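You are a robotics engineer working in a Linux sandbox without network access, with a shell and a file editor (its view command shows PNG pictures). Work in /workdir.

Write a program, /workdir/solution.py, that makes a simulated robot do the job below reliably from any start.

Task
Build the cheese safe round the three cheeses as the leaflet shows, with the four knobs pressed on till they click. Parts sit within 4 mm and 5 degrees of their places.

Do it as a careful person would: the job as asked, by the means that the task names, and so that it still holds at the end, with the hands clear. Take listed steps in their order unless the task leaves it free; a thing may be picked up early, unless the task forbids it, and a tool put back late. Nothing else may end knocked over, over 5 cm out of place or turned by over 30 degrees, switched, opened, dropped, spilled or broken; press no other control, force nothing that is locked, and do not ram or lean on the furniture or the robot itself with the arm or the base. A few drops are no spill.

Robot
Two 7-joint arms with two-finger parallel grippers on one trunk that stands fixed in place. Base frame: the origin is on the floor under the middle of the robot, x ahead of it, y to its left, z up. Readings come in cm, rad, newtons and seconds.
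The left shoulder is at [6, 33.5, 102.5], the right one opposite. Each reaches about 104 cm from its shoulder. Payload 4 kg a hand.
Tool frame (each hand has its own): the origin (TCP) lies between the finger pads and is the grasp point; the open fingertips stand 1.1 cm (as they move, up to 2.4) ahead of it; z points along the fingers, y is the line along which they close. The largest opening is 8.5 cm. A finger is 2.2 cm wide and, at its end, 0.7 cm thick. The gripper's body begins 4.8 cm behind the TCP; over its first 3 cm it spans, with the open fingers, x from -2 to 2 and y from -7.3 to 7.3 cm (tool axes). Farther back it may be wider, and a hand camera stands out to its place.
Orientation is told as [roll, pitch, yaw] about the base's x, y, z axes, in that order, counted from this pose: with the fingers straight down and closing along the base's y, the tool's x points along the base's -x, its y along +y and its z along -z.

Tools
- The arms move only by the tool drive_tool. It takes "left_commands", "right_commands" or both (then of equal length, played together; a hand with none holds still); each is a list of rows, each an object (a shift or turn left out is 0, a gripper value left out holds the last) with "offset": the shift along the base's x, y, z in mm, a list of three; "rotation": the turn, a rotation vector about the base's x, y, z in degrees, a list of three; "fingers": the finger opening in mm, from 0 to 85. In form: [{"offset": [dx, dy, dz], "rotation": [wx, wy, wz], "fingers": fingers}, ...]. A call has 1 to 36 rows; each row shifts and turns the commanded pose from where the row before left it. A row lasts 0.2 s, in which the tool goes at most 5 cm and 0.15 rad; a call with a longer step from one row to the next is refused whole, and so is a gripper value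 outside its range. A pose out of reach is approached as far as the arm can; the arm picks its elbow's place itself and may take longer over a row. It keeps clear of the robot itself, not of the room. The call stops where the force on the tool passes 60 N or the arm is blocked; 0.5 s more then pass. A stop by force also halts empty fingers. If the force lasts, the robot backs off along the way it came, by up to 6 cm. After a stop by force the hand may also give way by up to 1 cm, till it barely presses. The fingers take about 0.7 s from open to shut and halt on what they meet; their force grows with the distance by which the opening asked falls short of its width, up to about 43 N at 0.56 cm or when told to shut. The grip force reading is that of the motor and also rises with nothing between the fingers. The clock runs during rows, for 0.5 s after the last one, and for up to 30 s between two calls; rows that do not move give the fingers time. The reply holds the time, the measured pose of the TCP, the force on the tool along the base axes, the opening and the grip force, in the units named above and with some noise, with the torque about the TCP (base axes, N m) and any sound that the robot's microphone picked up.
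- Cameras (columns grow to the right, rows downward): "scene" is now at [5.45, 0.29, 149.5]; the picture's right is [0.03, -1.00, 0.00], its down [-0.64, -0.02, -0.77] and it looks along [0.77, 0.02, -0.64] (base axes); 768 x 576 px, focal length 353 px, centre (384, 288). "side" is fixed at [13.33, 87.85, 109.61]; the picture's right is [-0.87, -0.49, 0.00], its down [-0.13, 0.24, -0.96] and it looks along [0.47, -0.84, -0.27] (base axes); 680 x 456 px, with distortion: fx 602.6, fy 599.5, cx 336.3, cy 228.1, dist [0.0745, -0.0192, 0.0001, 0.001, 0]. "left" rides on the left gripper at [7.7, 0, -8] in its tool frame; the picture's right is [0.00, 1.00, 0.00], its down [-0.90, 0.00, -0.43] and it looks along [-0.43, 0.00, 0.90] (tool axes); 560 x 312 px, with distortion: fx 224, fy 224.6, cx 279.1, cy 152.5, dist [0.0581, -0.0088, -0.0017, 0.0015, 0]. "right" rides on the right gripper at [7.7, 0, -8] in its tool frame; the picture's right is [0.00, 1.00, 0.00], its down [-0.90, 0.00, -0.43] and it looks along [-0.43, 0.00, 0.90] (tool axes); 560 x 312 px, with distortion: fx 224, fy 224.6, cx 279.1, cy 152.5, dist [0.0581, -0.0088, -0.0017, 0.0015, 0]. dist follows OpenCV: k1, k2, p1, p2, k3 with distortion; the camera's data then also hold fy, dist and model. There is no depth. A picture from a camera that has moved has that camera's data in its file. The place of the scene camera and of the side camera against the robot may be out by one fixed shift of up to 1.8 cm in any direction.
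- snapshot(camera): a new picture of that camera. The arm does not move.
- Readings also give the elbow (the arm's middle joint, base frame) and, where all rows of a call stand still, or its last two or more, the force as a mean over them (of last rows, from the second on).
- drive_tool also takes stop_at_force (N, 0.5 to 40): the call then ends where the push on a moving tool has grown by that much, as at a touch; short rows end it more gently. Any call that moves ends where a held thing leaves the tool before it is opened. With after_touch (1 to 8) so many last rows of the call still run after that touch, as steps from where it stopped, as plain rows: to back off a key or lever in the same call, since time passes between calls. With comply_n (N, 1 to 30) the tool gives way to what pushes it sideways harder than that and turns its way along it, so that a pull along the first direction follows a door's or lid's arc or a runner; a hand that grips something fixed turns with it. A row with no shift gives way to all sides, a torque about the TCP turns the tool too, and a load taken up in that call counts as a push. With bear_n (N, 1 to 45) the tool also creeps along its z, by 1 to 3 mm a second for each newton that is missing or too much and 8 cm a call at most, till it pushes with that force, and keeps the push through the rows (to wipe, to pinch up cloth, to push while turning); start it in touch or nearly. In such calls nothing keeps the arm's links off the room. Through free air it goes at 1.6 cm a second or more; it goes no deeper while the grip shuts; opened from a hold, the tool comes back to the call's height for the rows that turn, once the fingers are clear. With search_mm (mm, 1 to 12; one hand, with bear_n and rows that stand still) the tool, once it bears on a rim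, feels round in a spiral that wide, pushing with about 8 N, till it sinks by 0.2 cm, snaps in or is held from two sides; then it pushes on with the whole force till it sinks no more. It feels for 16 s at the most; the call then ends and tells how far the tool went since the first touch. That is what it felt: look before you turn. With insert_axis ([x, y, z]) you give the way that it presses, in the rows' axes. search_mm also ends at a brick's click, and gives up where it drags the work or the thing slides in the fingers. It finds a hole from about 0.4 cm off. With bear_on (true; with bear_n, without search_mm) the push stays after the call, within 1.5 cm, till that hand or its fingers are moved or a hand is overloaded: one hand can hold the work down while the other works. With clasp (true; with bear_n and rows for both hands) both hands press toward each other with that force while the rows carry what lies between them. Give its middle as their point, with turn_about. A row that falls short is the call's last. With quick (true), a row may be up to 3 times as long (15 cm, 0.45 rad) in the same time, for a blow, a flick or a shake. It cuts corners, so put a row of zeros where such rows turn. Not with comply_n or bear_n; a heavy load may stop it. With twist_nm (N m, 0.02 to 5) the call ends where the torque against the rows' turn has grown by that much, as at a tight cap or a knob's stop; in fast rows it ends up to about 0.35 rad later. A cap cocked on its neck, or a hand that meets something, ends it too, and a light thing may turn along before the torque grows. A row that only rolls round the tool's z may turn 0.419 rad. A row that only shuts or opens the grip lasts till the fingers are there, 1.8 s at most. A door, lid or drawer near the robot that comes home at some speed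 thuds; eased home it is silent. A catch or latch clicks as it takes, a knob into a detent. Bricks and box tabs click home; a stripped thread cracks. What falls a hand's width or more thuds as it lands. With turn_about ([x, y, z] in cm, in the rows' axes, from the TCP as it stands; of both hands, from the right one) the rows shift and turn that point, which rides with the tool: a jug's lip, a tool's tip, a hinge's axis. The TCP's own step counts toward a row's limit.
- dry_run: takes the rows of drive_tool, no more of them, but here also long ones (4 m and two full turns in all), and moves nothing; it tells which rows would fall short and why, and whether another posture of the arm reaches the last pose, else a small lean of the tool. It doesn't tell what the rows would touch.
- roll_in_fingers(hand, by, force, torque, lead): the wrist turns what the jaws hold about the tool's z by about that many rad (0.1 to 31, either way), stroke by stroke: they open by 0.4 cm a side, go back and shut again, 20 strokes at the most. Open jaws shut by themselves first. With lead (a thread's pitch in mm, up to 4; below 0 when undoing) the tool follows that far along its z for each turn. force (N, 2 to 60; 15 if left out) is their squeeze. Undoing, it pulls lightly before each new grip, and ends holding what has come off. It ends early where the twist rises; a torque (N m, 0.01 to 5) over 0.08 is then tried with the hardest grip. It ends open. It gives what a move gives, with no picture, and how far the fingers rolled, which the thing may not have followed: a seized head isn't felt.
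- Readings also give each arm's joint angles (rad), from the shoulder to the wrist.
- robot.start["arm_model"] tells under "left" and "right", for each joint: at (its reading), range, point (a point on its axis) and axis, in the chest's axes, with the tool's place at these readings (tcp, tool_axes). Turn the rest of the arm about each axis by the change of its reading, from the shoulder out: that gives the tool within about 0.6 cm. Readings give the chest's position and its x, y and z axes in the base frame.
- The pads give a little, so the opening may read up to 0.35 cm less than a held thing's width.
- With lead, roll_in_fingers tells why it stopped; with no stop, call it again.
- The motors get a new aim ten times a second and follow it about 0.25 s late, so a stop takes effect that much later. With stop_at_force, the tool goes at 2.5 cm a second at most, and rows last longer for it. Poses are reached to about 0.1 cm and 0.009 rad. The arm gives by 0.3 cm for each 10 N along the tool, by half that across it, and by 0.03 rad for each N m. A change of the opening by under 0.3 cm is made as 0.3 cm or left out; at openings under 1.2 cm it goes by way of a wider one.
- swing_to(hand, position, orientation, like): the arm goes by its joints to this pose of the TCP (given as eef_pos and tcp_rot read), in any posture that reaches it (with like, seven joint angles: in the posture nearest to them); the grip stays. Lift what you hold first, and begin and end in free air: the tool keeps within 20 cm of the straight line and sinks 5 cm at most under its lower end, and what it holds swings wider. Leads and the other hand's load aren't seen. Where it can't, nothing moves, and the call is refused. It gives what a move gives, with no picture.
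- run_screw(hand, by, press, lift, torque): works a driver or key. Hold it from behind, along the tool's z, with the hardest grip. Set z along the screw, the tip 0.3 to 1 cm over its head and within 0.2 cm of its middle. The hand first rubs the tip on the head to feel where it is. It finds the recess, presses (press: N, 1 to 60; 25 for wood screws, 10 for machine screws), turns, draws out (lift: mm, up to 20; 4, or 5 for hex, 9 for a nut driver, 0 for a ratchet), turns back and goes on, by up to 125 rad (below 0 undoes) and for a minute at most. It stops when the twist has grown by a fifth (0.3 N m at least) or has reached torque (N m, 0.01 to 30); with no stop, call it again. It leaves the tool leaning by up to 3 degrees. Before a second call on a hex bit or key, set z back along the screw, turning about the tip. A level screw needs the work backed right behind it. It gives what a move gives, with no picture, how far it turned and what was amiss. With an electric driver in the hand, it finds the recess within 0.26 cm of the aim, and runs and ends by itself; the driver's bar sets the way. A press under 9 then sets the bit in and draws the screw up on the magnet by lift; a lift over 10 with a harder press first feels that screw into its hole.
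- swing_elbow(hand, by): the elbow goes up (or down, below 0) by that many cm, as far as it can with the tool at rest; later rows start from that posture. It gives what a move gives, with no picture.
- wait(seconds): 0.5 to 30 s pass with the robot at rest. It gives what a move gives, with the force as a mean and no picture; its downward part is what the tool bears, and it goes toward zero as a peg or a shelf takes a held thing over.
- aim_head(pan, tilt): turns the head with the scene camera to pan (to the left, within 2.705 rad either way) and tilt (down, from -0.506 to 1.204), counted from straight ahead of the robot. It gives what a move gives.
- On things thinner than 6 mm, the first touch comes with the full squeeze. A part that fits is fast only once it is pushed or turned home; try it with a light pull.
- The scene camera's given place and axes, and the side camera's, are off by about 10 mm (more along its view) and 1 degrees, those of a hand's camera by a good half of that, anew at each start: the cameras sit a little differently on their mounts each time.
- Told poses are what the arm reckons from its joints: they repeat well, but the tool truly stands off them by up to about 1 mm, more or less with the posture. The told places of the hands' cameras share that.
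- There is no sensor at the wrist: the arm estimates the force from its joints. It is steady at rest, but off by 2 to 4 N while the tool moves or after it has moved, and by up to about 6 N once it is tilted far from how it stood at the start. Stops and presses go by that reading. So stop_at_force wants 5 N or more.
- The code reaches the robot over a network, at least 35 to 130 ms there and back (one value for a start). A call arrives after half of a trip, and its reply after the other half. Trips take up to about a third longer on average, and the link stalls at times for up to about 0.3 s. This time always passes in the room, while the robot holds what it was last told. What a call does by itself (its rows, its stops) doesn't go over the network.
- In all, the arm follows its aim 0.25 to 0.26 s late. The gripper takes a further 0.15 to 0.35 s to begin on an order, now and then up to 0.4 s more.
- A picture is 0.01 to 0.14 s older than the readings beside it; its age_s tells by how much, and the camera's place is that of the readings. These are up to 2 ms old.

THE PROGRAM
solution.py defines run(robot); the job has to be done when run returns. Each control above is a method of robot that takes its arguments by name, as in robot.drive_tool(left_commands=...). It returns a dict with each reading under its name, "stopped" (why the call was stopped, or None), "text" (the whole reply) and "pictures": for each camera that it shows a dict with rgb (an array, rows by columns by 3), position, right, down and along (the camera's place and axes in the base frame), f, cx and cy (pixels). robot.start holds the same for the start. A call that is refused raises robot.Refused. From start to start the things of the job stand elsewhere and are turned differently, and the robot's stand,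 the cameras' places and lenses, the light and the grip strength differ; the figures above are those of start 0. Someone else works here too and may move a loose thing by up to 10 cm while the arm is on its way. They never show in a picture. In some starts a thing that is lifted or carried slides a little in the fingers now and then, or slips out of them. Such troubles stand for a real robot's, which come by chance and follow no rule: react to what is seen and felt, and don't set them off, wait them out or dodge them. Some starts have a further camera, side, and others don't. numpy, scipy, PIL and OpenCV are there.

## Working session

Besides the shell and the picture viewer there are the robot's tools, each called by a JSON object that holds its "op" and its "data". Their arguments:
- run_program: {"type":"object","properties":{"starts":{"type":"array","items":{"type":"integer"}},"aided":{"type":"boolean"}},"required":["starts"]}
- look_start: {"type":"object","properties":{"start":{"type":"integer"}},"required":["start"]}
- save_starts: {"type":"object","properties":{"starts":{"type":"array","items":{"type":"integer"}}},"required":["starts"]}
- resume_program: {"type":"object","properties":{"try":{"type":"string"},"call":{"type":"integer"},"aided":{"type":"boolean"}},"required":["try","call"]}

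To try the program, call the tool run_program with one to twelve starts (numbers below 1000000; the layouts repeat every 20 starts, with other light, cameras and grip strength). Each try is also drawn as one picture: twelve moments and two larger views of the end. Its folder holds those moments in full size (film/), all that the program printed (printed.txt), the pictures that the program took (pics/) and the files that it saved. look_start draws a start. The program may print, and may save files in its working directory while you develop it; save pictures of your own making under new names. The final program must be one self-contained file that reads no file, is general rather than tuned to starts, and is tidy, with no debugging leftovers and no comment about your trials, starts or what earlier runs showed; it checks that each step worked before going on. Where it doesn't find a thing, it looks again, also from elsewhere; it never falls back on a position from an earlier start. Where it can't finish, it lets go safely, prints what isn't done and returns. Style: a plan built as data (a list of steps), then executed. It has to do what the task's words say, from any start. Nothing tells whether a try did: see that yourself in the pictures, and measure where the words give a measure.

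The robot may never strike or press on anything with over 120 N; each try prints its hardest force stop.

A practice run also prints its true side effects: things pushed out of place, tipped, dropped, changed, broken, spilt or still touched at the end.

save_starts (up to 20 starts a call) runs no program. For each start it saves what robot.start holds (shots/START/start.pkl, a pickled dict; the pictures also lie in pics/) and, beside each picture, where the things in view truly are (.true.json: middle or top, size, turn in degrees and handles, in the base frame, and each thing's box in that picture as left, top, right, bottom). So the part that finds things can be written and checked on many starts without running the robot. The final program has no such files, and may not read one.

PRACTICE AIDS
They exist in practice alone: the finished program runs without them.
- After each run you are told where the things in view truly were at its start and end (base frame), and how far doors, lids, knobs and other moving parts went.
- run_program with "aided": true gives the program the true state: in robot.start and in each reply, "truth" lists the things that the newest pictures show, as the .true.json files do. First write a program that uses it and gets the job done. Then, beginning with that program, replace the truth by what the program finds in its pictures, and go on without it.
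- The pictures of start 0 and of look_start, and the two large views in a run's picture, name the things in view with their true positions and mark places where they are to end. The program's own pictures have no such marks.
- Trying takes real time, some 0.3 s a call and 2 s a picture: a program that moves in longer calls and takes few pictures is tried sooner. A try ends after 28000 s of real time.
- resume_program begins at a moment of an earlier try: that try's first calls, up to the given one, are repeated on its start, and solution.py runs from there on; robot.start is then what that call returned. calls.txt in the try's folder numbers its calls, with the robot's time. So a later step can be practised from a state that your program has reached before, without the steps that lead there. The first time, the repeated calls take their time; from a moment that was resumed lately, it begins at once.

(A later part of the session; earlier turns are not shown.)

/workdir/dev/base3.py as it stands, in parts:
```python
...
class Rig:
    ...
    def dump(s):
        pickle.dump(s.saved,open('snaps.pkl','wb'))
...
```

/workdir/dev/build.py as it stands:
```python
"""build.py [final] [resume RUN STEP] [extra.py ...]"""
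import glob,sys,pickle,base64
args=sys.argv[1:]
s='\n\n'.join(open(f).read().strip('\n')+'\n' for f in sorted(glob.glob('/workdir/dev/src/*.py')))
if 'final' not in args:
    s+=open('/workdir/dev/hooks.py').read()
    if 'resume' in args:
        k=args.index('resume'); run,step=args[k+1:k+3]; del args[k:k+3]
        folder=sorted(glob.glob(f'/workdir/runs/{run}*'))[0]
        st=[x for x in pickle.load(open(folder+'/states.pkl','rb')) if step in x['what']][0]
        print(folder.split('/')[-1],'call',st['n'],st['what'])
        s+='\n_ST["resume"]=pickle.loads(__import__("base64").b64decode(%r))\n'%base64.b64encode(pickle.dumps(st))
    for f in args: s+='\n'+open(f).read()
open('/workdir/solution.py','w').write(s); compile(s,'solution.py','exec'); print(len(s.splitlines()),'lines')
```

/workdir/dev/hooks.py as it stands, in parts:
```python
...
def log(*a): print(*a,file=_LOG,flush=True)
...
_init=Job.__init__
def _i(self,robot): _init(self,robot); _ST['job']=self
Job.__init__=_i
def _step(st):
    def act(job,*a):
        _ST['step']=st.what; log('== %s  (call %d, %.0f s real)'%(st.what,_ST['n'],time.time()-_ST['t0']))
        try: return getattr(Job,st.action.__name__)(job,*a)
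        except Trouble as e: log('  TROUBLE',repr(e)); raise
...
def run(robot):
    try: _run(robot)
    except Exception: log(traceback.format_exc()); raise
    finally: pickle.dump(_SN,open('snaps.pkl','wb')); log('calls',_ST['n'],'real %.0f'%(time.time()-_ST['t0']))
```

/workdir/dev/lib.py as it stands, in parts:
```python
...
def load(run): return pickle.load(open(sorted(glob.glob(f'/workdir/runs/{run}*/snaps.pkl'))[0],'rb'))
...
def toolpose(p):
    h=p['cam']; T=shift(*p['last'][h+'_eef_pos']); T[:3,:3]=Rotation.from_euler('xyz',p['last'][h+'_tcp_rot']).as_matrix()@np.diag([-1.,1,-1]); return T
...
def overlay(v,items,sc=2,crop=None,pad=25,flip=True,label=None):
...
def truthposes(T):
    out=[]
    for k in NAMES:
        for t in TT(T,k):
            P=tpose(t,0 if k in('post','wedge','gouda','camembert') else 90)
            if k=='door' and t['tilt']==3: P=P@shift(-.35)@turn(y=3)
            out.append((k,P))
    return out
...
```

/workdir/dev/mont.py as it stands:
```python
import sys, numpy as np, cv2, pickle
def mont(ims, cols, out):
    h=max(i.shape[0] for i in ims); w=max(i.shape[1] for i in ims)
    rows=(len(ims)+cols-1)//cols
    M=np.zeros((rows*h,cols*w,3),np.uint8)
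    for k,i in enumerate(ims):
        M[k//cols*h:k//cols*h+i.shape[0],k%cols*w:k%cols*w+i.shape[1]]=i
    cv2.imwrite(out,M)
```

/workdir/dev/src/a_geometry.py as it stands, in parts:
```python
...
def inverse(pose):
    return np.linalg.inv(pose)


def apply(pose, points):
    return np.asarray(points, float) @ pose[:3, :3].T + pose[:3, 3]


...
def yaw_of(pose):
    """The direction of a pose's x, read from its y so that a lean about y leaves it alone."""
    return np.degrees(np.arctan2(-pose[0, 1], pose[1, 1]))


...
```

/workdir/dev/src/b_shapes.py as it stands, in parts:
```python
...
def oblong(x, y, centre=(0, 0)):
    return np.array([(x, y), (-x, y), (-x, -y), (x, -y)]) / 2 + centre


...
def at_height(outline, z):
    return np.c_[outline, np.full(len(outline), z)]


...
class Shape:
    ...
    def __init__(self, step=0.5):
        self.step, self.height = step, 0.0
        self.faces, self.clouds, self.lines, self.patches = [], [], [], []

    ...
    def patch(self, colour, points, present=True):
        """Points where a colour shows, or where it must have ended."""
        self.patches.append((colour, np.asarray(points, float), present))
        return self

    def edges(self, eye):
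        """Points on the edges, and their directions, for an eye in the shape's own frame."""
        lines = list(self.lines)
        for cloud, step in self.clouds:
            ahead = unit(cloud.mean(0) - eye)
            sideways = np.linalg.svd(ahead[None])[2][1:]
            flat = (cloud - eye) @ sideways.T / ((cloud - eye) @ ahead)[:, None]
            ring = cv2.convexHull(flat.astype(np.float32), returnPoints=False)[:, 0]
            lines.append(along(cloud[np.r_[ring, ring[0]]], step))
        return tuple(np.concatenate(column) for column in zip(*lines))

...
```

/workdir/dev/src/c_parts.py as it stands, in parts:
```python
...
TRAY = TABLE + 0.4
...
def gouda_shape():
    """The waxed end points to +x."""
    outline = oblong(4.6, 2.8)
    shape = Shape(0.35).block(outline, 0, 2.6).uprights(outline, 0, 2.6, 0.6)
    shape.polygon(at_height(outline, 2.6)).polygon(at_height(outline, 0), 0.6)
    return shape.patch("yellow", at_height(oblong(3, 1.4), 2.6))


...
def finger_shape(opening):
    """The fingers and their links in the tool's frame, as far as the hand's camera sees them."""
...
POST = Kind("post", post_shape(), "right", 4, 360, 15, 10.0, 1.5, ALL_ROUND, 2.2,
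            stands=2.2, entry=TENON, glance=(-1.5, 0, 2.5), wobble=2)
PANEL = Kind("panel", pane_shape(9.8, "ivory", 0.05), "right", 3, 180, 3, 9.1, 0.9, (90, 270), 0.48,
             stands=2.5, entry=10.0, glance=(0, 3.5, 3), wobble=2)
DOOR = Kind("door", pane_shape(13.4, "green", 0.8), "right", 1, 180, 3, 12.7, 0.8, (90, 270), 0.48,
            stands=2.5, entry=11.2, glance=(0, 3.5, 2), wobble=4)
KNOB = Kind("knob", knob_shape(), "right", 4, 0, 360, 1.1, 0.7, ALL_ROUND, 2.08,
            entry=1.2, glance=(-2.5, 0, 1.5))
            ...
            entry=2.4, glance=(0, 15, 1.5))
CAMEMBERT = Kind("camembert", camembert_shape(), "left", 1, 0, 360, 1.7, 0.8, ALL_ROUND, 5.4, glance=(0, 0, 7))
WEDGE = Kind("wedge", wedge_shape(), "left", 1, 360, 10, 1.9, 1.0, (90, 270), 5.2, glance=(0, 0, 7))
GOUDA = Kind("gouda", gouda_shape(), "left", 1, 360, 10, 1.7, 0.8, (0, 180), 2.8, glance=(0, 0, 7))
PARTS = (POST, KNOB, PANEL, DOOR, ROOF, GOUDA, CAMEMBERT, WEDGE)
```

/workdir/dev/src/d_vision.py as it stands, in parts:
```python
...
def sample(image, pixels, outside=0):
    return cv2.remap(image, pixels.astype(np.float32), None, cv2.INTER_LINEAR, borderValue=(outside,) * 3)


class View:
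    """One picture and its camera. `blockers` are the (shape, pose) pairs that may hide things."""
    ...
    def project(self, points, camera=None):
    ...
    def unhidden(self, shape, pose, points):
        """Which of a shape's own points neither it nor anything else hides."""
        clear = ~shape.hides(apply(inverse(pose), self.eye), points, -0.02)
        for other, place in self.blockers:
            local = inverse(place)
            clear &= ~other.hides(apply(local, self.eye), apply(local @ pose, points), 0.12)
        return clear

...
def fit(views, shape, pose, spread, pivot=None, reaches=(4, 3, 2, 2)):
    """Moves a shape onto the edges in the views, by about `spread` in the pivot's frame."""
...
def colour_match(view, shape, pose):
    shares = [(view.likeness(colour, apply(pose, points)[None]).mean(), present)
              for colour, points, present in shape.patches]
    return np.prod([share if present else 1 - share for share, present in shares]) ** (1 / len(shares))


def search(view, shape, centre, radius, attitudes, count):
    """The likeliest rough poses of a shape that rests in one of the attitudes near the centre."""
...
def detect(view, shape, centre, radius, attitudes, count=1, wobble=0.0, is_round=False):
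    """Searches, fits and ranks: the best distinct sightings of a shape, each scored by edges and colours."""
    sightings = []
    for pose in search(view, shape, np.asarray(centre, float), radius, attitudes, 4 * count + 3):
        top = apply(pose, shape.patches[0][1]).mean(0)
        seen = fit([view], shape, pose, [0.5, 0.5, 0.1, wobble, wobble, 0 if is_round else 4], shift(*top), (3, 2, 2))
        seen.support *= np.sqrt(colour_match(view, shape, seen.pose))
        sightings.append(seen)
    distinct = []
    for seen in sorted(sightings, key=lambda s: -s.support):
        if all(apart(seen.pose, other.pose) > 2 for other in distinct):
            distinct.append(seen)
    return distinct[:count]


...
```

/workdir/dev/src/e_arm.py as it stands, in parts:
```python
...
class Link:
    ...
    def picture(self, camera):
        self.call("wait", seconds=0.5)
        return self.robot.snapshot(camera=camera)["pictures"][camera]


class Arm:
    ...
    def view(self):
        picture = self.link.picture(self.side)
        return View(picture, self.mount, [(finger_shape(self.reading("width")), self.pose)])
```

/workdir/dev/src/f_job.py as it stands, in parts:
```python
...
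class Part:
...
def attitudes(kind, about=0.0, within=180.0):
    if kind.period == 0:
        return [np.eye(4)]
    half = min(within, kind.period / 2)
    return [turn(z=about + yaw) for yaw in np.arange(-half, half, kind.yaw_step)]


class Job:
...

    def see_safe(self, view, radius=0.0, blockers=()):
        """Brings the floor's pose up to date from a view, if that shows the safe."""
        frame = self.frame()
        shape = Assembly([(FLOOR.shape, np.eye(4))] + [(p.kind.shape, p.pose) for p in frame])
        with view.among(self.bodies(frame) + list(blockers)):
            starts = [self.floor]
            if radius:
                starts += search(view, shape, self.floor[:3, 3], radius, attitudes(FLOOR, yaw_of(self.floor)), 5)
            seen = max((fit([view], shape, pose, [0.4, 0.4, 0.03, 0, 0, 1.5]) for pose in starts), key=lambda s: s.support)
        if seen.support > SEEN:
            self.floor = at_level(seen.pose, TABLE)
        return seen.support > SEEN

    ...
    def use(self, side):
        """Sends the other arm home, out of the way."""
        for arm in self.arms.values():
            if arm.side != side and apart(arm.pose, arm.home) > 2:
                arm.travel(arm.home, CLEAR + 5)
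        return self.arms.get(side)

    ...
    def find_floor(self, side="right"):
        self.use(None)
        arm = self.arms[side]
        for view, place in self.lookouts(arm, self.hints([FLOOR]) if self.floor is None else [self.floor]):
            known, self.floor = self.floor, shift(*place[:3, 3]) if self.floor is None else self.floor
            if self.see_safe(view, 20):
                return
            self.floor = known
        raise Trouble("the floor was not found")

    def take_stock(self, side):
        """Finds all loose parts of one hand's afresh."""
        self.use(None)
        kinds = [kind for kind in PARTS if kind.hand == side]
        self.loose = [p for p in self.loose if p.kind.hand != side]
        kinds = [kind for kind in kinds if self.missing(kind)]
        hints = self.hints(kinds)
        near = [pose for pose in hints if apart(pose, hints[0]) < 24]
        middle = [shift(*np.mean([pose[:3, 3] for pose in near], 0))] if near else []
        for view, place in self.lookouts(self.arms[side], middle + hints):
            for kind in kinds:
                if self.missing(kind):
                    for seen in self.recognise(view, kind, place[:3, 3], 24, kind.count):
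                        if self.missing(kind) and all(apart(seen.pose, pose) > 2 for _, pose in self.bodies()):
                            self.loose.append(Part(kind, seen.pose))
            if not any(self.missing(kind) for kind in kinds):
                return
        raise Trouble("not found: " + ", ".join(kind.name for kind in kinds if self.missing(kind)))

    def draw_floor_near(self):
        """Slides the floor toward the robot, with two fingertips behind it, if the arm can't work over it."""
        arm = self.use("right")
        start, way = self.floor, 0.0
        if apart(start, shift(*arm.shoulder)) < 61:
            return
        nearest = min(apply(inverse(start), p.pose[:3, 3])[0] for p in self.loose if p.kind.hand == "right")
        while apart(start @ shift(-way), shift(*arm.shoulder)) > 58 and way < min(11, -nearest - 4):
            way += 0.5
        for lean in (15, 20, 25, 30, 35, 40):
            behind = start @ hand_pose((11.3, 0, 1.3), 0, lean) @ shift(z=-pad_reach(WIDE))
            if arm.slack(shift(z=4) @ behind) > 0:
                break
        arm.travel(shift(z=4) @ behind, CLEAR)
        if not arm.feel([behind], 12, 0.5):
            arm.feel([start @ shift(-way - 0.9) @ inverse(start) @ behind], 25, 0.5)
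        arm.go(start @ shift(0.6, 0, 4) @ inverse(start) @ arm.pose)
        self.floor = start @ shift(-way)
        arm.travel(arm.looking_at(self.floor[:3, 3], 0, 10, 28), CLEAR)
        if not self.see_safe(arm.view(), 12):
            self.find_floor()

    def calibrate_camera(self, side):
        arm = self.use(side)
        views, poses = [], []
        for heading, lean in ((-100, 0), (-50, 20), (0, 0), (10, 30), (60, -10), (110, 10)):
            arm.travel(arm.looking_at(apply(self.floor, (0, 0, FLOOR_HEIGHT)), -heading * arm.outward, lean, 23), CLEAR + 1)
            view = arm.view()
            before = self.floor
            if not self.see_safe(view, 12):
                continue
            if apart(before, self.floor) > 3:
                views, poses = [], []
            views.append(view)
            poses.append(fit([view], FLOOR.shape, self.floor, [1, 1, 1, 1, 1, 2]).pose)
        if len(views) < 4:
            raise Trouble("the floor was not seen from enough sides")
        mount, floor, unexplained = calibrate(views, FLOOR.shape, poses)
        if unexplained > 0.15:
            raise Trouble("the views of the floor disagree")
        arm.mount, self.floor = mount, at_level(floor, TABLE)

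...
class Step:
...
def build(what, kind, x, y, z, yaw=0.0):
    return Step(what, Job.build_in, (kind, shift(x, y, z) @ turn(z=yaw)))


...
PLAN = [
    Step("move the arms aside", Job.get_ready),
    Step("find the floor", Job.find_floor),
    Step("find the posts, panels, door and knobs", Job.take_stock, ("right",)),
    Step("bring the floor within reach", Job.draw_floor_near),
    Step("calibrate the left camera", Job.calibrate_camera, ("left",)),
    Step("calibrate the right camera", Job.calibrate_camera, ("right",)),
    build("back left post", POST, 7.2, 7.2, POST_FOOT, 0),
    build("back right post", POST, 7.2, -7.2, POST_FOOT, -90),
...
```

View /workdir/view/a.png

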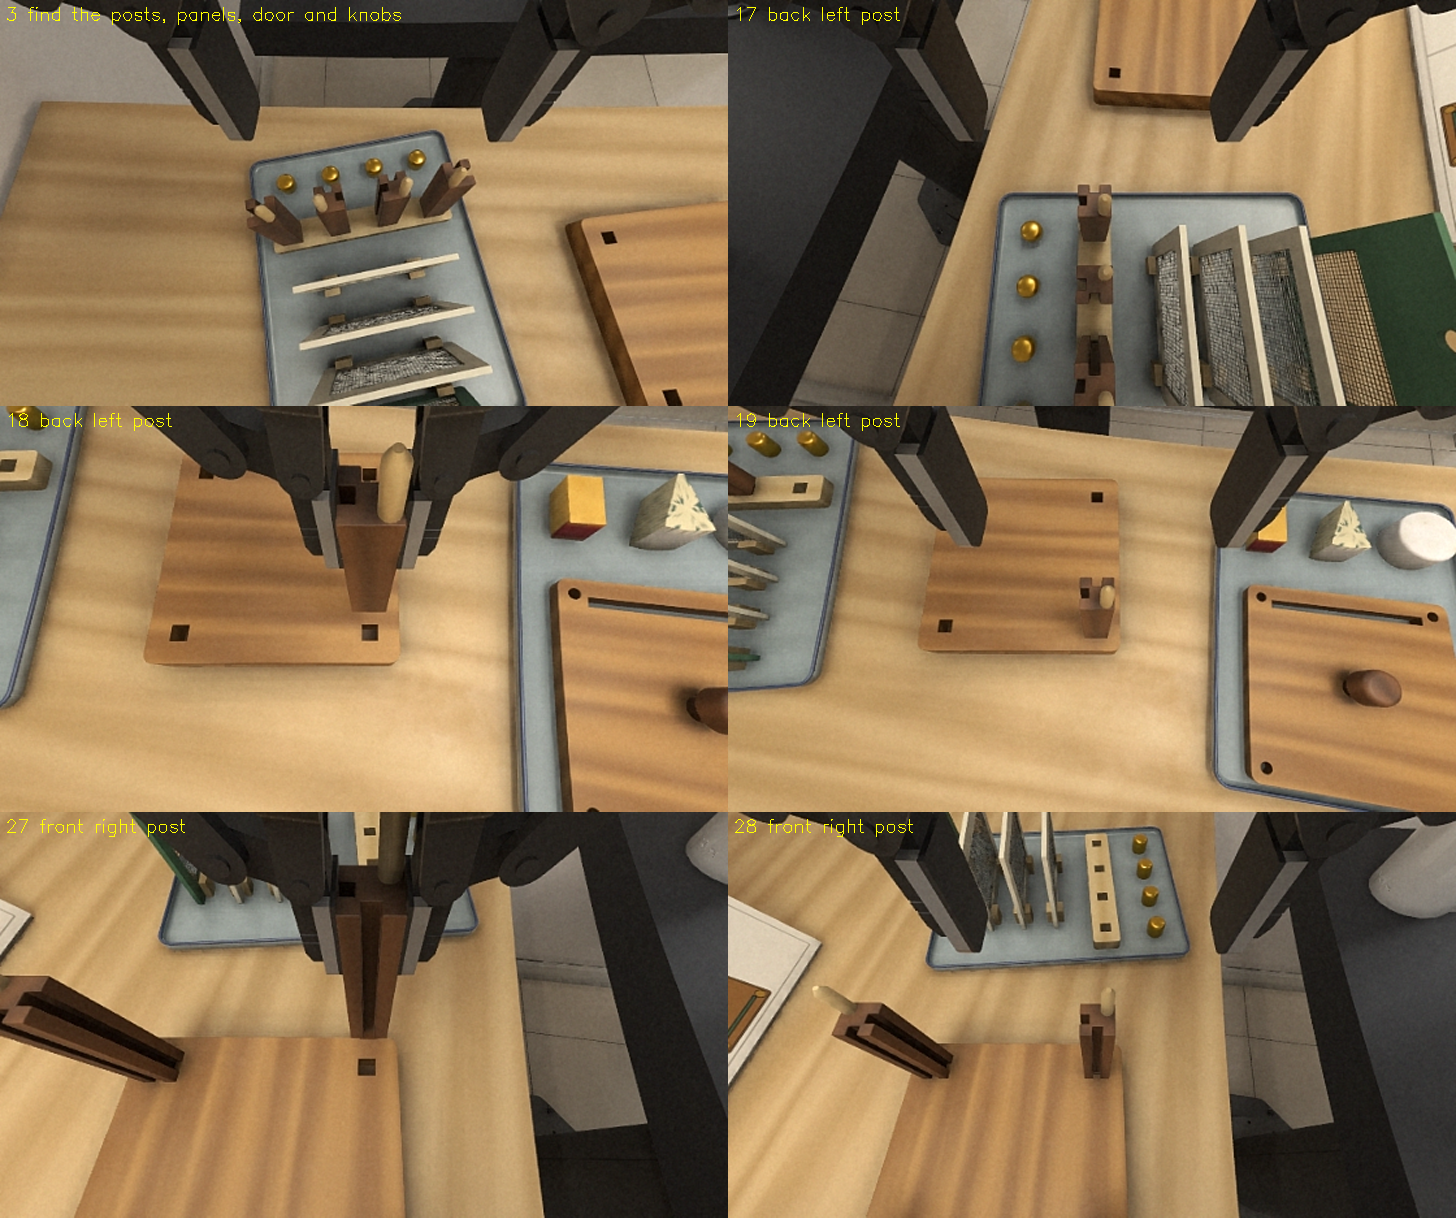

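```bash
cd /workdir && python3 - <<'E'
def sub(p,*pairs):
    s=open(p).read()
    for a,b in pairs:
        assert s.count(a)==1,(p,a,s.count(a))
        s=s.replace(a,b)
    open(p,'w').write(s)
open('dev/ed.py','w').write('''def sub(p,*pairs):
    p='/workdir/dev/'+p if not p.startswith('/') else p
    s=open(p).read()
    for a,b in pairs:
        assert s.count(a)==1,(p,a,s.count(a))
        s=s.replace(a,b)
    open(p,'w').write(s)
''')
sub('dev/src/b_shapes.py',
("self.faces, self.clouds, self.lines, self.patches = [], [], [], []","self.faces, self.clouds, self.lines, self.patches, self.telltales = [], [], [], [], []"),
("""    def edges(self, eye):
        \"\"\"Points on""","""    def telltale(self, colour, points, present=True):
        \"\"\"A patch that shows from some sides only, and tells which way round the shape is.\"\"\"
        self.telltales.append((colour, np.asarray(points, float), present))
        return self

    def edges(self, eye):
        \"\"\"Points on"""))
sub('dev/src/c_parts.py',
("""    return shape.patch("yellow", at_height(oblong(3, 1.4), 2.6))""",
"""    for end in (2.3, -2.3):
        shape.telltale("wax", [(end, y, z) for y in (-0.6, 0.6) for z in (1.0, 1.4)], present=end > 0)
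    return shape.patch("yellow", at_height(oblong(3, 1.4), 2.6))"""),
("ALL_ROUND, 5.4, glance","ALL_ROUND, 5.33, squeeze=0.27, glance"),
("(90, 270), 5.2, glance","(90, 270), 5.18, squeeze=0.3, glance"),
("(0, 180), 2.8, glance","(0, 180), 2.8, squeeze=0.25, glance"),
("PARTS = (POST, KNOB, PANEL, DOOR,","PARTS = (POST, KNOB, DOOR, PANEL,"))
sub('dev/src/d_vision.py',
("""    shares = [(view.likeness(colour, apply(pose, points)[None]).mean(), present)
              for colour, points, present in shape.patches]
    return np.prod([share if present else 1 - share for share, present in shares]) ** (1 / len(shares))
""","""    def share(colour, points, present):
        likeness = view.likeness(colour, apply(pose, points)[None]).mean()
        return likeness if present else 1 - likeness

    telltales = [0.5 + 0.5 * share(*patch) for patch in shape.telltales if view.unhidden(shape, pose, patch[1]).all()]
    return np.prod([share(*patch) for patch in shape.patches]) ** (1 / len(shape.patches)) * np.prod(telltales)


def in_frame(view, shape, pose):
    \"\"\"The share of a shape's edges that lies inside the picture.\"\"\"
    pixels = view.project(apply(pose, shape.edges(apply(inverse(pose), view.eye))[0]))
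    return ((pixels > 3) & (pixels < view.size - 4)).all(1).mean()
"""),
("        seen.support *= np.sqrt(colour_match(view, shape, seen.pose))\n","        seen.support *= np.sqrt(colour_match(view, shape, seen.pose)) * min(1, in_frame(view, shape, seen.pose) / 0.85)\n"))
sub('dev/src/f_job.py',
("    def see_safe(self, view, radius=0.0, blockers=()):","    def see_safe(self, view, radius=0.0, blockers=(), depth=0.03):"),
("[0.4, 0.4, 0.03, 0, 0, 1.5]","[0.4, 0.4, depth, 0, 0, 1.5]"),
("if self.see_safe(view, 20):","if self.see_safe(view, 20, depth=0.6):"),
("if not self.see_safe(arm.view(), 12):","if not self.see_safe(arm.view(), 12, depth=0.6):"),
("if not self.see_safe(view, 12):\n                continue","if not self.see_safe(view, 12, depth=0.6):\n                continue"),
("""    def take_stock(self, side):
        \"\"\"Finds all loose parts of one hand's afresh.\"\"\"
        self.use(None)
        kinds = [kind for kind in PARTS if kind.hand == side]
        self.loose = [p for p in self.loose if p.kind.hand != side]
""","""    def take_stock(self, side, kinds=PARTS):
        \"\"\"Finds all loose parts of one hand's afresh.\"\"\"
        self.use(None)
        kinds = [kind for kind in kinds if kind.hand == side]
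        self.loose = [p for p in self.loose if p.kind not in kinds]
"""),
("""    Step("find the posts, panels, door and knobs", Job.take_stock, ("right",)),
""","""    Step("find the knobs", Job.take_stock, ("right", [KNOB])),
"""),
("""    build("back left post",""","""    Step("find the posts, panels and door", Job.take_stock, ("right",)),
    build("back left post","""))
sub('dev/hooks.py',
("def _i(self,robot): _init(self,robot); _ST['job']=self","""_STATES=[]
def _i(self,robot):
    st=_ST.get('resume')
    if st: robot.start['arm_model']=st['model']
    _init(self,robot); _ST['job']=self
    if st:
        K={k.name:k for k in PARTS}; _ST['n']=st['n']; self.floor=st['floor']
        self.loose=[Part(K[n],T) for n,T in st['loose']]; self.built=[Part(K[n],T) for n,T in st['built']]
        for h in self.arms: self.arms[h].mount=st['mount'][h]
        PLAN[:]=PLAN[[s.what for s in PLAN].index(st['what']):]"""),
("        _ST['step']=st.what;","""        _STATES.append(dict(what=st.what,n=_ST['n'],floor=job.floor,loose=[(x.kind.name,x.pose) for x in job.loose],built=[(x.kind.name,x.pose) for x in job.built],mount={h:a.mount for h,a in job.arms.items()},model=job.link.robot.start['arm_model']))
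        _ST['step']=st.what;"""),
("finally: pickle.dump(_SN,open('snaps.pkl','wb'));","finally: pickle.dump(_SN,open('snaps.pkl','wb')); pickle.dump(_STATES,open('states.pkl','wb'));"))
E
python3 dev/build.py
```

```text
1293 lines
```

{"op": "run_program", "data": {"starts": [31], "aided": true}}

```text
start 31: the program ran to its end; ended at 515 s after 356 calls; force stops 0; side effects: none; picture: runs/018_start31/film.png
truly, at the start (base frame, cm): cheese safe floor middle [53.2, 5.3, 75.3], turned -82.0 degrees; grooved post middle [43.8, -21.0, 81.4], turned -78.0 degrees; grooved post middle [44.9, -26.1, 81.4], turned 12.0 degrees; grooved post middle [46.0, -31.2, 81.4], turned -78.0 degrees; grooved post middle [47.0, -36.3, 81.4], turned 12.0 degrees; gauze panel middle [51.4, -27.4, 79.3], turned -78.0 degrees; gauze panel middle [55.3, -26.6, 79.3], turned -78.0 degrees; gauze panel middle [59.2, -25.8, 79.3], turned -78.0 degrees; sliding gauze door middle [63.4, -24.9, 81.1], turned -78.0 degrees; small camembert middle [41.0, 44.0, 75.7], turned 1.0 degrees; blue cheese wedge middle [41.1, 36.2, 76.0], turned 1.0 degrees; waxed gouda block middle [41.2, 29.3, 75.7], turned 1.0 degrees; cheese safe roof middle [56.8, 36.9, 76.5], turned -89.0 degrees; brass knob middle [37.8, -22.3, 75.4], turned -78.0 degrees; brass knob middle [38.8, -27.3, 75.4], turned -78.0 degrees; brass knob middle [39.9, -32.4, 75.4], turned -78.0 degrees
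truly, at the end (base frame, cm): cheese safe floor middle [48.8, 4.8, 75.3], turned -82.0 degrees; grooved post middle [55.0, 12.9, 81.9], turned 8.0 degrees; grooved post middle [40.7, 11.0, 81.9], turned 98.0 degrees; grooved post middle [56.9, -1.4, 81.9], turned -82.0 degrees; grooved post middle [42.6, -3.3, 81.9], turned -173.0 degrees; gauze panel middle [47.9, 12.0, 81.5], turned 8.0 degrees; gauze panel middle [55.9, 5.8, 81.5], turned -82.0 degrees; gauze panel middle [59.2, -25.8, 79.3], turned -78.0 degrees; sliding gauze door middle [63.5, -24.9, 81.1], turned -78.0 degrees; small camembert middle [50.9, 7.9, 77.9], turned 8.0 degrees; blue cheese wedge middle [51.6, 1.7, 78.2], turned 8.0 degrees; waxed gouda block middle [45.4, 4.5, 77.9], turned 98.0 degrees; cheese safe roof middle [56.8, 36.9, 76.5], turned -89.0 degrees; brass knob middle [37.8, -22.3, 75.4], turned -78.0 degrees; brass knob middle [38.8, -27.3, 75.4], turned -78.0 degrees; brass knob middle [39.9, -32.4, 75.4], turned -78.0 degrees
Stopped: there is no way to take the panel to its place. Not done: right panel; roof; door; back left knob; back right knob; front left knob; front right knob; take the hands clear
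```

```bash
cd /workdir && cat > dev/lg.sh <<'E'
#!/bin/bash
# lg.sh RUN [from-step] [to-step]
f=$(ls -d /workdir/runs/$1*|head -1)/log.txt
awk -v a="$2" -v b="$3" 'BEGIN{p=(a=="")} /^==/{ if(a!=""&&index($0,a))p=1; else if(b!=""&&index($0,b))p=0 } p' $f | sed -e 's/ \[(\[.*$//' -e "s/{'stop_at_force': \([0-9.]*\)}/S\1/" | cut -c1-${W:-210}
E
chmod +x dev/lg.sh; dev/lg.sh 018 "calibrate the right" "back left post"; dev/lg.sh 018 "find the cheeses"
```

```text
== calibrate the right camera  (call 58, 42 s real)
  p11 safe True (49.05 4.61 74.00 y7.3 t0.0) 0.94 0.94 0.30 0.28 0.26
  p12 safe True (48.99 4.96 74.00 y7.4 t0.0) 0.92 0.92 0.35 0.28 0.26
  p13 safe True (48.92 5.07 74.00 y7.3 t0.0) 0.91 0.91 0.30 0.29 0.25
  p14 safe True (48.65 4.99 74.00 y7.4 t0.0) 0.90 0.90 0.27 0.26 0.26
  p15 safe True (48.63 5.09 74.00 y7.2 t0.0) 0.93 0.93 0.33 0.31 0.27
  p16 safe True (48.47 4.68 74.00 y7.3 t0.0) 0.89 0.89 0.30 0.27 0.24
  calibrate [0.17 -0.06 0.48 | 0.1 0.3 -0.2] (48.79 4.75 74.08 y7.6 t0.0) 0.037
== find the posts, panels and door  (call 89, 61 s real)
  p17 hints [[41.0, -33.0], [42.0, -38.0], [40.0, -28.0], [39.0, -22.0], [53.0, -28.0], [47.0, -32.0], [46.0, -26.0], [61.0, -26.0]]
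  p18 recognise post ['(43.87 -20.93 74.32 y-77.9 t0.1)0.85', '(45.95 -31.18 74.46 y-77.7 t0.1)0.85', '(44.89 -26.11 74.37 y10.0 t0.2)0.76', '(46.98 -36.37 74.32 y10.8 t0.2)0.71'] | 0.85 0.85 0.76 0.71 0.63
  p18 recognise knob ['(40.87 -37.52 74.37 y-0.0 t0.0)0.91', '(39.82 -32.42 74.38 y-0.0 t0.0)0.84', '(38.81 -27.29 74.38 y-0.0 t0.0)0.81', '(37.85 -22.20 74.40 y-0.0 t0.0)0.76'] | 0.91 0.84 0.81 0.76 0.47
  p18 recognise door [] | 0.25 0.22 0.17 0.15 0.14
  p18 recognise panel ['(58.90 -24.31 74.48 y11.4 t0.4)0.73', '(50.96 -26.78 74.40 y11.4 t2.0)0.70', '(51.67 -29.93 74.41 y11.5 t1.6)0.59'] | 0.73 0.73 0.70 0.62 0.59
  p19 recognise door ['(63.24 -25.10 74.40 y11.5 t2.6)0.62'] | 0.62 0.42 0.42 0.41 0.38
== find the cheeses and the roof  (call 203, 160 s real)
  p32 hints [[42.0, 30.0], [57.0, 38.0], [42.0, 37.0], [41.0, 45.0], [65.0, 31.0], [61.0, -25.0], [108.0, 34.0], [58.0, 40.0]]
  p33 recognise roof ['(56.76 36.83 74.40 y0.8 t0.0)0.93'] | 0.93 0.68 0.68 0.67 0.50
  p33 recognise gouda ['(41.14 29.20 74.37 y-178.5 t0.0)0.81'] | 0.81 0.58 0.54 0.52 0.38
  p33 recognise camembert ['(40.95 43.91 74.34 y-0.0 t0.0)0.81'] | 0.81 0.61 0.39 0.33 0.31
  p33 recognise wedge ['(41.11 36.10 74.38 y1.1 t0.0)0.79'] | 0.79 0.32 0.27 0.25 0.13
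== camembert  (call 210, 174 s real)
  choose (40.95 43.91 74.34 y-0.0 t0.0) pick h-0 lean 0 pitch 0 -> h7 cost 0.0
  p34 recognise camembert ['(40.98 43.94 74.38 y-0.0 t0.0)0.74'] | 0.74 0.28 0.26 0.23 0.19
    #215 t324 l 71.3 [40.94, 43.83, 83.31] F [-0.6, -0.4, -0.1] w 7.11 0.2  
    settle 0 [ 0.04  0.04 -0.06] J [-0.5  0.6 -0.2  2.1  0.2  0.5  0.1]
    #217 t327 l S12 [40.93, 43.93, 77.2] F [0.1, 0.8, -0.1] w 7.11 0.1  
    settle 0 [-0.04 -0.01 -0.  ] J [-0.4  0.6 -0.2  2.1  0.2  0.4  0.1]
    #218 t328 l 50.60000000000001 [40.93, 43.94, 77.23] F [0.2, 0.7, 0.4] w 5.19 2.9  
  p35 held [-0.11 -0.01 -0.07 | 0.1 0.0 -0.0] 0.90 0.86 0.45 0.36
  p35 safe True (48.73 4.80 74.00 y7.6 t0.0) 0.78
    settle 2 [ 0.   -0.02  0.01] J [ 0.3  0.8 -0.3  1.6  0.3  0.8 -0.9]
    #229 t341 l S8 [50.79, 7.88, 79.46] F [-1.6, 0.4, -0.3] w 5.19 3.6  
    #230 t342 l 61.3 [50.79, 7.88, 79.46] F [-1.4, 0.5, -0.3] w 6.15 0.0  
  p36 safe True (48.71 4.80 74.00 y7.7 t0.0) 0.81 0.80 0.37 0.29 0.27
  p36 inspect [0.05 -0.01 -0.09 | 0.5 0.0 -0.0] 0.98
== blue cheese wedge  (call 235, 189 s real)
  choose (41.11 36.10 74.38 y1.1 t0.0) pick h-89 lean 0 pitch 0 -> h-82 cost 0.0
  p37 recognise wedge ['(41.05 36.19 74.34 y0.7 t0.0)0.76'] | 0.76 0.41 0.39 0.34 0.33
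    #240 t356 l 69.8 [41.13, 36.06, 84.02] F [-0.4, 0.5, -0.7] w 7.05 0.1  
    settle 0 [-0.03  0.02  0.  ] J [-0.5  0.6 -0.6  2.1  0.6  0.6  1. ]
    #242 t358 l S12 [41.12, 36.23, 77.21] F [-1.2, 0.6, -1.2] w 7.05 0.1  
    settle 2 [ 0.01  0.03 -0.01] J [-0.5  0.7 -0.5  2.2  0.7  0.5  1. ]
    #245 t362 l 48.8 [41.1, 36.18, 77.22] F [-1.7, 0.7, -2.7] w 5.16 9.9  
  p38 held [-0.08 0.07 -0.05 | -0.1 -0.2 0.2] 0.75 0.68 0.27 0.31
  p38 safe True (48.67 4.83 74.00 y7.8 t0.0) 0.77
    settle 2 [0.   0.02 0.  ] J [ 0.3  0.9 -0.6  1.4  0.5  1.   0.4]
    #256 t374 l S8 [51.67, 1.73, 79.47] F [0.0, -0.1, -0.8] w 5.16 9.6  
    #257 t375 l 59.8 [51.65, 1.74, 79.44] F [-0.2, 0.1, -0.4] w 6.0 0.1  
  p39 safe True (48.71 4.81 74.00 y7.7 t0.0) 0.83 0.83 0.36 0.35 0.34
  p39 inspect [0.03 -0.05 -0.05 | 0.1 0.0 0.2] 0.85
== gouda block  (call 262, 206 s real)
  choose (41.14 29.20 74.37 y-178.5 t0.0) pick h2 lean 0 pitch 0 -> h98 cost 0.2
  p40 recognise gouda ['(41.11 29.24 74.33 y-179.2 t0.0)0.90'] | 0.90 0.64 0.29 0.29 0.27
    #267 t387 l 46.0 [41.13, 29.18, 83.76] F [-1.2, 0.0, -0.8] w 4.59 0.2  
    settle 0 [ 0.06 -0.05 -0.05] J [-0.1  0.5 -0.2  2.1  0.3  0.5 -0.4]
    #269 t390 l S12 [41.03, 29.26, 77.43] F [-0.5, 0.8, 0.6] w 4.59 0.1  
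    settle 2 [0.   0.03 0.01] J [-0.1  0.6 -0.2  2.2  0.3  0.4 -0.4]
    #272 t393 l 25.5 [41.12, 29.27, 77.53] F [-1.4, 1.6, -0.2] w 2.67 5.3  
  p41 held [0.05 -0.04 -0.11 | 0.0 -1.4 0.2] 0.82 0.81 0.70 0.36
  p41 safe True (48.72 4.83 74.00 y7.6 t0.0) 0.75
    settle 1 [ 0.02  0.   -0.06] J [ 0.6  0.7 -0.   1.7  0.   0.8 -2.4]
    #282 t405 l S8 [45.41, 4.38, 79.85] F [-0.8, 1.0, 0.2] w 2.67 6.0  
    #283 t406 l 36.0 [45.42, 4.38, 79.85] F [-0.9, 0.9, 0.5] w 3.63 0.0  
  p42 safe True (48.70 4.83 74.00 y7.7 t0.0) 0.80 0.39 0.32 0.28 0.24
  p42 inspect [-0.08 -0.04 -0.09 | 0.1 -0.6 0.1] 0.94
== left panel  (call 288, 221 s real)
  choose (50.96 -26.78 74.40 y11.4 t2.0) pick h-79 lean 0 pitch 0 -> h8 cost 0.2
  p43 recognise panel ['(51.43 -27.36 74.39 y11.5 t0.3)0.95'] | 0.95 0.35 0.30 0.28 0.25
    #295 t423 r 22.800000000000004 [51.27, -26.7, 91.05] F [-1.0, -0.7, 1.4] w 2.31 0.2  
    settle 0 [-0.01 -0.01  0.  ] J [ 0.1  0.5  0.   1.7 -0.   0.9 -1.5]
    #297 t426 r S12 [51.47, -27.37, 84.88] F [-0.2, -0.5, 0.6] w 2.31 0.1  
    settle 1 [-0.05 -0.03  0.06] J [ 0.1  0.6  0.   1.8 -0.   0.8 -1.5]
    #299 t428 r 0.0 [51.39, -27.32, 85.01] F [-0.8, -1.1, 1.6] w 0.48 24.5  
  p44 held [-0.04 -0.09 0.04 | -0.1 0.1 -0.3] 0.96 0.82 0.78 0.75
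  p44 safe True (48.77 4.76 74.00 y7.3 t0.0) 0.81
    settle 1 [ 0.03 -0.01  0.1 ] J [ 0.7  0.8 -0.3  0.9  0.2  1.5 -0.8]
    #308 t441 r S7 [47.8, 12.0, 96.53] F [-1.5, -0.1, 2.1] w 0.48 24.3  
    #309 t448 r S8 [47.83, 12.05, 87.21] F [-1.4, -1.6, 5.3] w 0.48 23.4  
    #310 t449 r 12.8 [47.83, 11.97, 86.9] F [-0.3, -1.2, 1.4] w 1.29 0.1  
  p45 safe True (48.76 4.76 74.00 y7.2 t0.0) 0.83 0.43 0.41 0.39 0.29
  p45 inspect [0.04 -0.00 0.08 | 0.1 0.1 0.2] 0.96
== back panel  (call 315, 242 s real)
  choose (51.67 -29.93 74.41 y11.5 t1.6) pick h-79 lean 0 pitch 0 -> h-83 cost 0.0
  p46 recognise panel [] | 0.42 0.37 0.35 0.34 0.27
  p47 hints [[41.0, -33.0], [42.0, -38.0], [40.0, -28.0], [39.0, -22.0], [61.0, -26.0], [57.0, -26.0], [50.0, 13.0], [66.0, -25.0]]
  p48 recognise knob ['(40.86 -37.54 74.37 y-0.0 t0.0)0.93', '(38.82 -27.33 74.41 y-0.0 t0.0)0.85', '(37.83 -22.25 74.42 y-0.0 t0.0)0.83', '(39.86 -32.43 74.41 y-0.0 t0.0)0.83'] | 0.93 0.85 0.83 0.83 0.40
  p48 recognise door [] | 0.36 0.32 0.31 0.29 0.26
  p48 recognise panel ['(55.40 -26.68 74.40 y11.4 t0.4)0.66', '(58.66 -24.58 74.50 y11.3 t2.0)0.49', '(48.22 -27.48 74.48 y12.8 t2.4)0.45'] | 0.66 0.55 0.49 0.45 0.44
  p49 recognise door ['(63.19 -25.06 74.41 y11.6 t2.8)0.62'] | 0.62 0.49 0.48 0.43 0.34
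  choose (55.40 -26.68 74.40 y11.4 t0.4) pick h101 lean 0 pitch 0 -> h97 cost 0.0
  p50 recognise panel ['(55.38 -26.71 74.42 y11.4 t0.4)0.87'] | 0.87 0.38 0.35 0.33 0.28
    #334 t483 r 22.800000000000004 [55.33, -26.65, 91.15] F [1.0, -0.1, 1.4] w 2.28 0.1  
    settle 0 [ 0.04 -0.04  0.01] J [-0.1  0.7 -0.4  1.6  0.3  1.   1.4]
    #336 t486 r S12 [55.34, -26.58, 84.89] F [-1.0, -1.1, 1.5] w 2.28 0.2  
    settle 1 [-0.01 -0.04  0.05] J [-0.1  0.7 -0.4  1.6  0.3  0.9  1.4]
    #338 t488 r 0.0 [55.37, -26.69, 85.01] F [0.1, -0.2, 0.0] w 0.48 23.9  
  p51 held [0.05 -0.04 0.09 | -0.2 0.1 -0.3] 0.92 0.87 0.85 0.80
  p51 safe True (48.78 4.79 74.00 y7.2 t0.0) 0.79
    settle 3 [-0.03  0.04  0.01] J [ 0.5  0.9 -0.4  0.8  0.3  1.5  0.9]
    #349 t502 r S7 [55.89, 5.63, 96.47] F [0.4, -0.9, 1.2] w 0.48 24.4  
    #350 t509 r S8 [55.92, 5.68, 87.2] F [-1.5, -0.6, 6.4] w 0.48 24.2  
    #351 t510 r 12.8 [55.91, 5.67, 87.2] F [-0.8, -0.2, 2.2] w 1.29 0.0  
  p52 safe True (48.81 4.82 74.00 y7.3 t0.0) 0.82 0.82 0.38 0.38 0.33
  p52 inspect [-0.02 -0.00 0.06 | 0.0 -0.0 0.3] 0.98
== right panel  (call 356, 277 s real)
  TROUBLE Trouble('there is no way to take the panel to its place')
calls 356 real 277
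```

```bash
cd /workdir && cat > dev/t7.py <<'E'
exec(open('/workdir/dev/lib.py').read())
S=load('018')
ims=[]
for k in (18,48):
    p=S[k]; v=View(p,p['mount'],[(finger_shape(p['last']['right_width']),toolpose(p))])
    tp=[T for n,T in truthposes(p['truth']) if n=='panel' and T[1,3]<-10]
    for T in tp:
        s=fit([v],PANEL.shape,T,[.1,.1,.1,1,1,1]); print(T[:3,3],s.support,colour_match(v,PANEL.shape,s.pose),in_frame(v,PANEL.shape,s.pose),[v.likeness(c,apply(s.pose,pts)[None]).round(1) for c,pts,_ in PANEL.shape.patches], sample(v.tones,v.project(apply(s.pose,PANEL.shape.patches[0][1])[None]))[0].mean(0))
    c=search(v,PANEL.shape,np.array([48,-28,TRAY]),24,attitudes(PANEL),15)
    print([(T[:2,3].round(1).tolist(),round(yaw_of(T))) for T in c])
    ims.append(overlay(v,[(PANEL.shape,T) for T in tp],2.5))
mont(ims,1,'view/a.png')
E
python3 dev/t7.py
```

```text
[ 51.4 -27.4  74.4] 0.9740220428641158 0.6781817939474555 1.0 [array([[1., 1., 1., 1., 1.]]), array([[0.4, 0.7]])] [0.063 0.159 0.448]
[ 55.3 -26.6  74.4] 0.9358835901428876 0.38971202023443047 1.0 [array([[1., 1., 1., 1., 1.]]), array([[0.8, 0.9]])] [0.067 0.159 0.444]
[ 59.2 -25.8  74.4] 0.9896043470165199 0.6348697481371257 0.782051282051282 [array([[0., 1., 1., 1., 1.]]), array([[0., 1.]])] [0.05  0.13  0.345]
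[([51.4, -27.1], 12), ([51.2, -25.7], 9), ([59.3, -25.5], 9), ([55.9, -28.5], 15), ([55.4, -26.4], 12), ([59.0, -24.4], 12), ([50.7, -23.5], 9), ([50.9, -24.6], 9), ([52.5, -19.4], -75), ([51.8, -29.4], 12), ([53.9, -18.8], -84), ([55.0, -24.8], 9), ([52.1, -30.5], 9), ([52.7, -32.7], 15), ([56.1, -29.6], 15)]
[ 55.3 -26.6  74.4] 0.8851891912319695 0.5881313222425834 1.0 [array([[1., 1., 1., 1., 1.]]), array([[0.7, 0.6]])] [0.064 0.158 0.457]
[ 59.2 -25.8  74.4] 0.9729072611688885 0.3918182492861254 1.0 [array([[1., 1., 1., 1., 1.]]), array([[1. , 0.7]])] [0.065 0.162 0.446]
[([59.3, -25.7], 12), ([55.2, -26.4], 12), ([55.9, -28.9], 15), ([59.5, -27.8], 15), ([34.5, -4.1], -54), ([59.1, -24.6], 9), ([35.4, -6.3], -63), ([53.4, -19.4], -81), ([35.4, -5.0], -87), ([48.5, -27.5], 15), ([56.3, -30.9], 15), ([55.0, -25.1], 9), ([48.7, -29.4], 9), ([60.0, -28.7], 15), ([46.4, -28.0], 9)]
```

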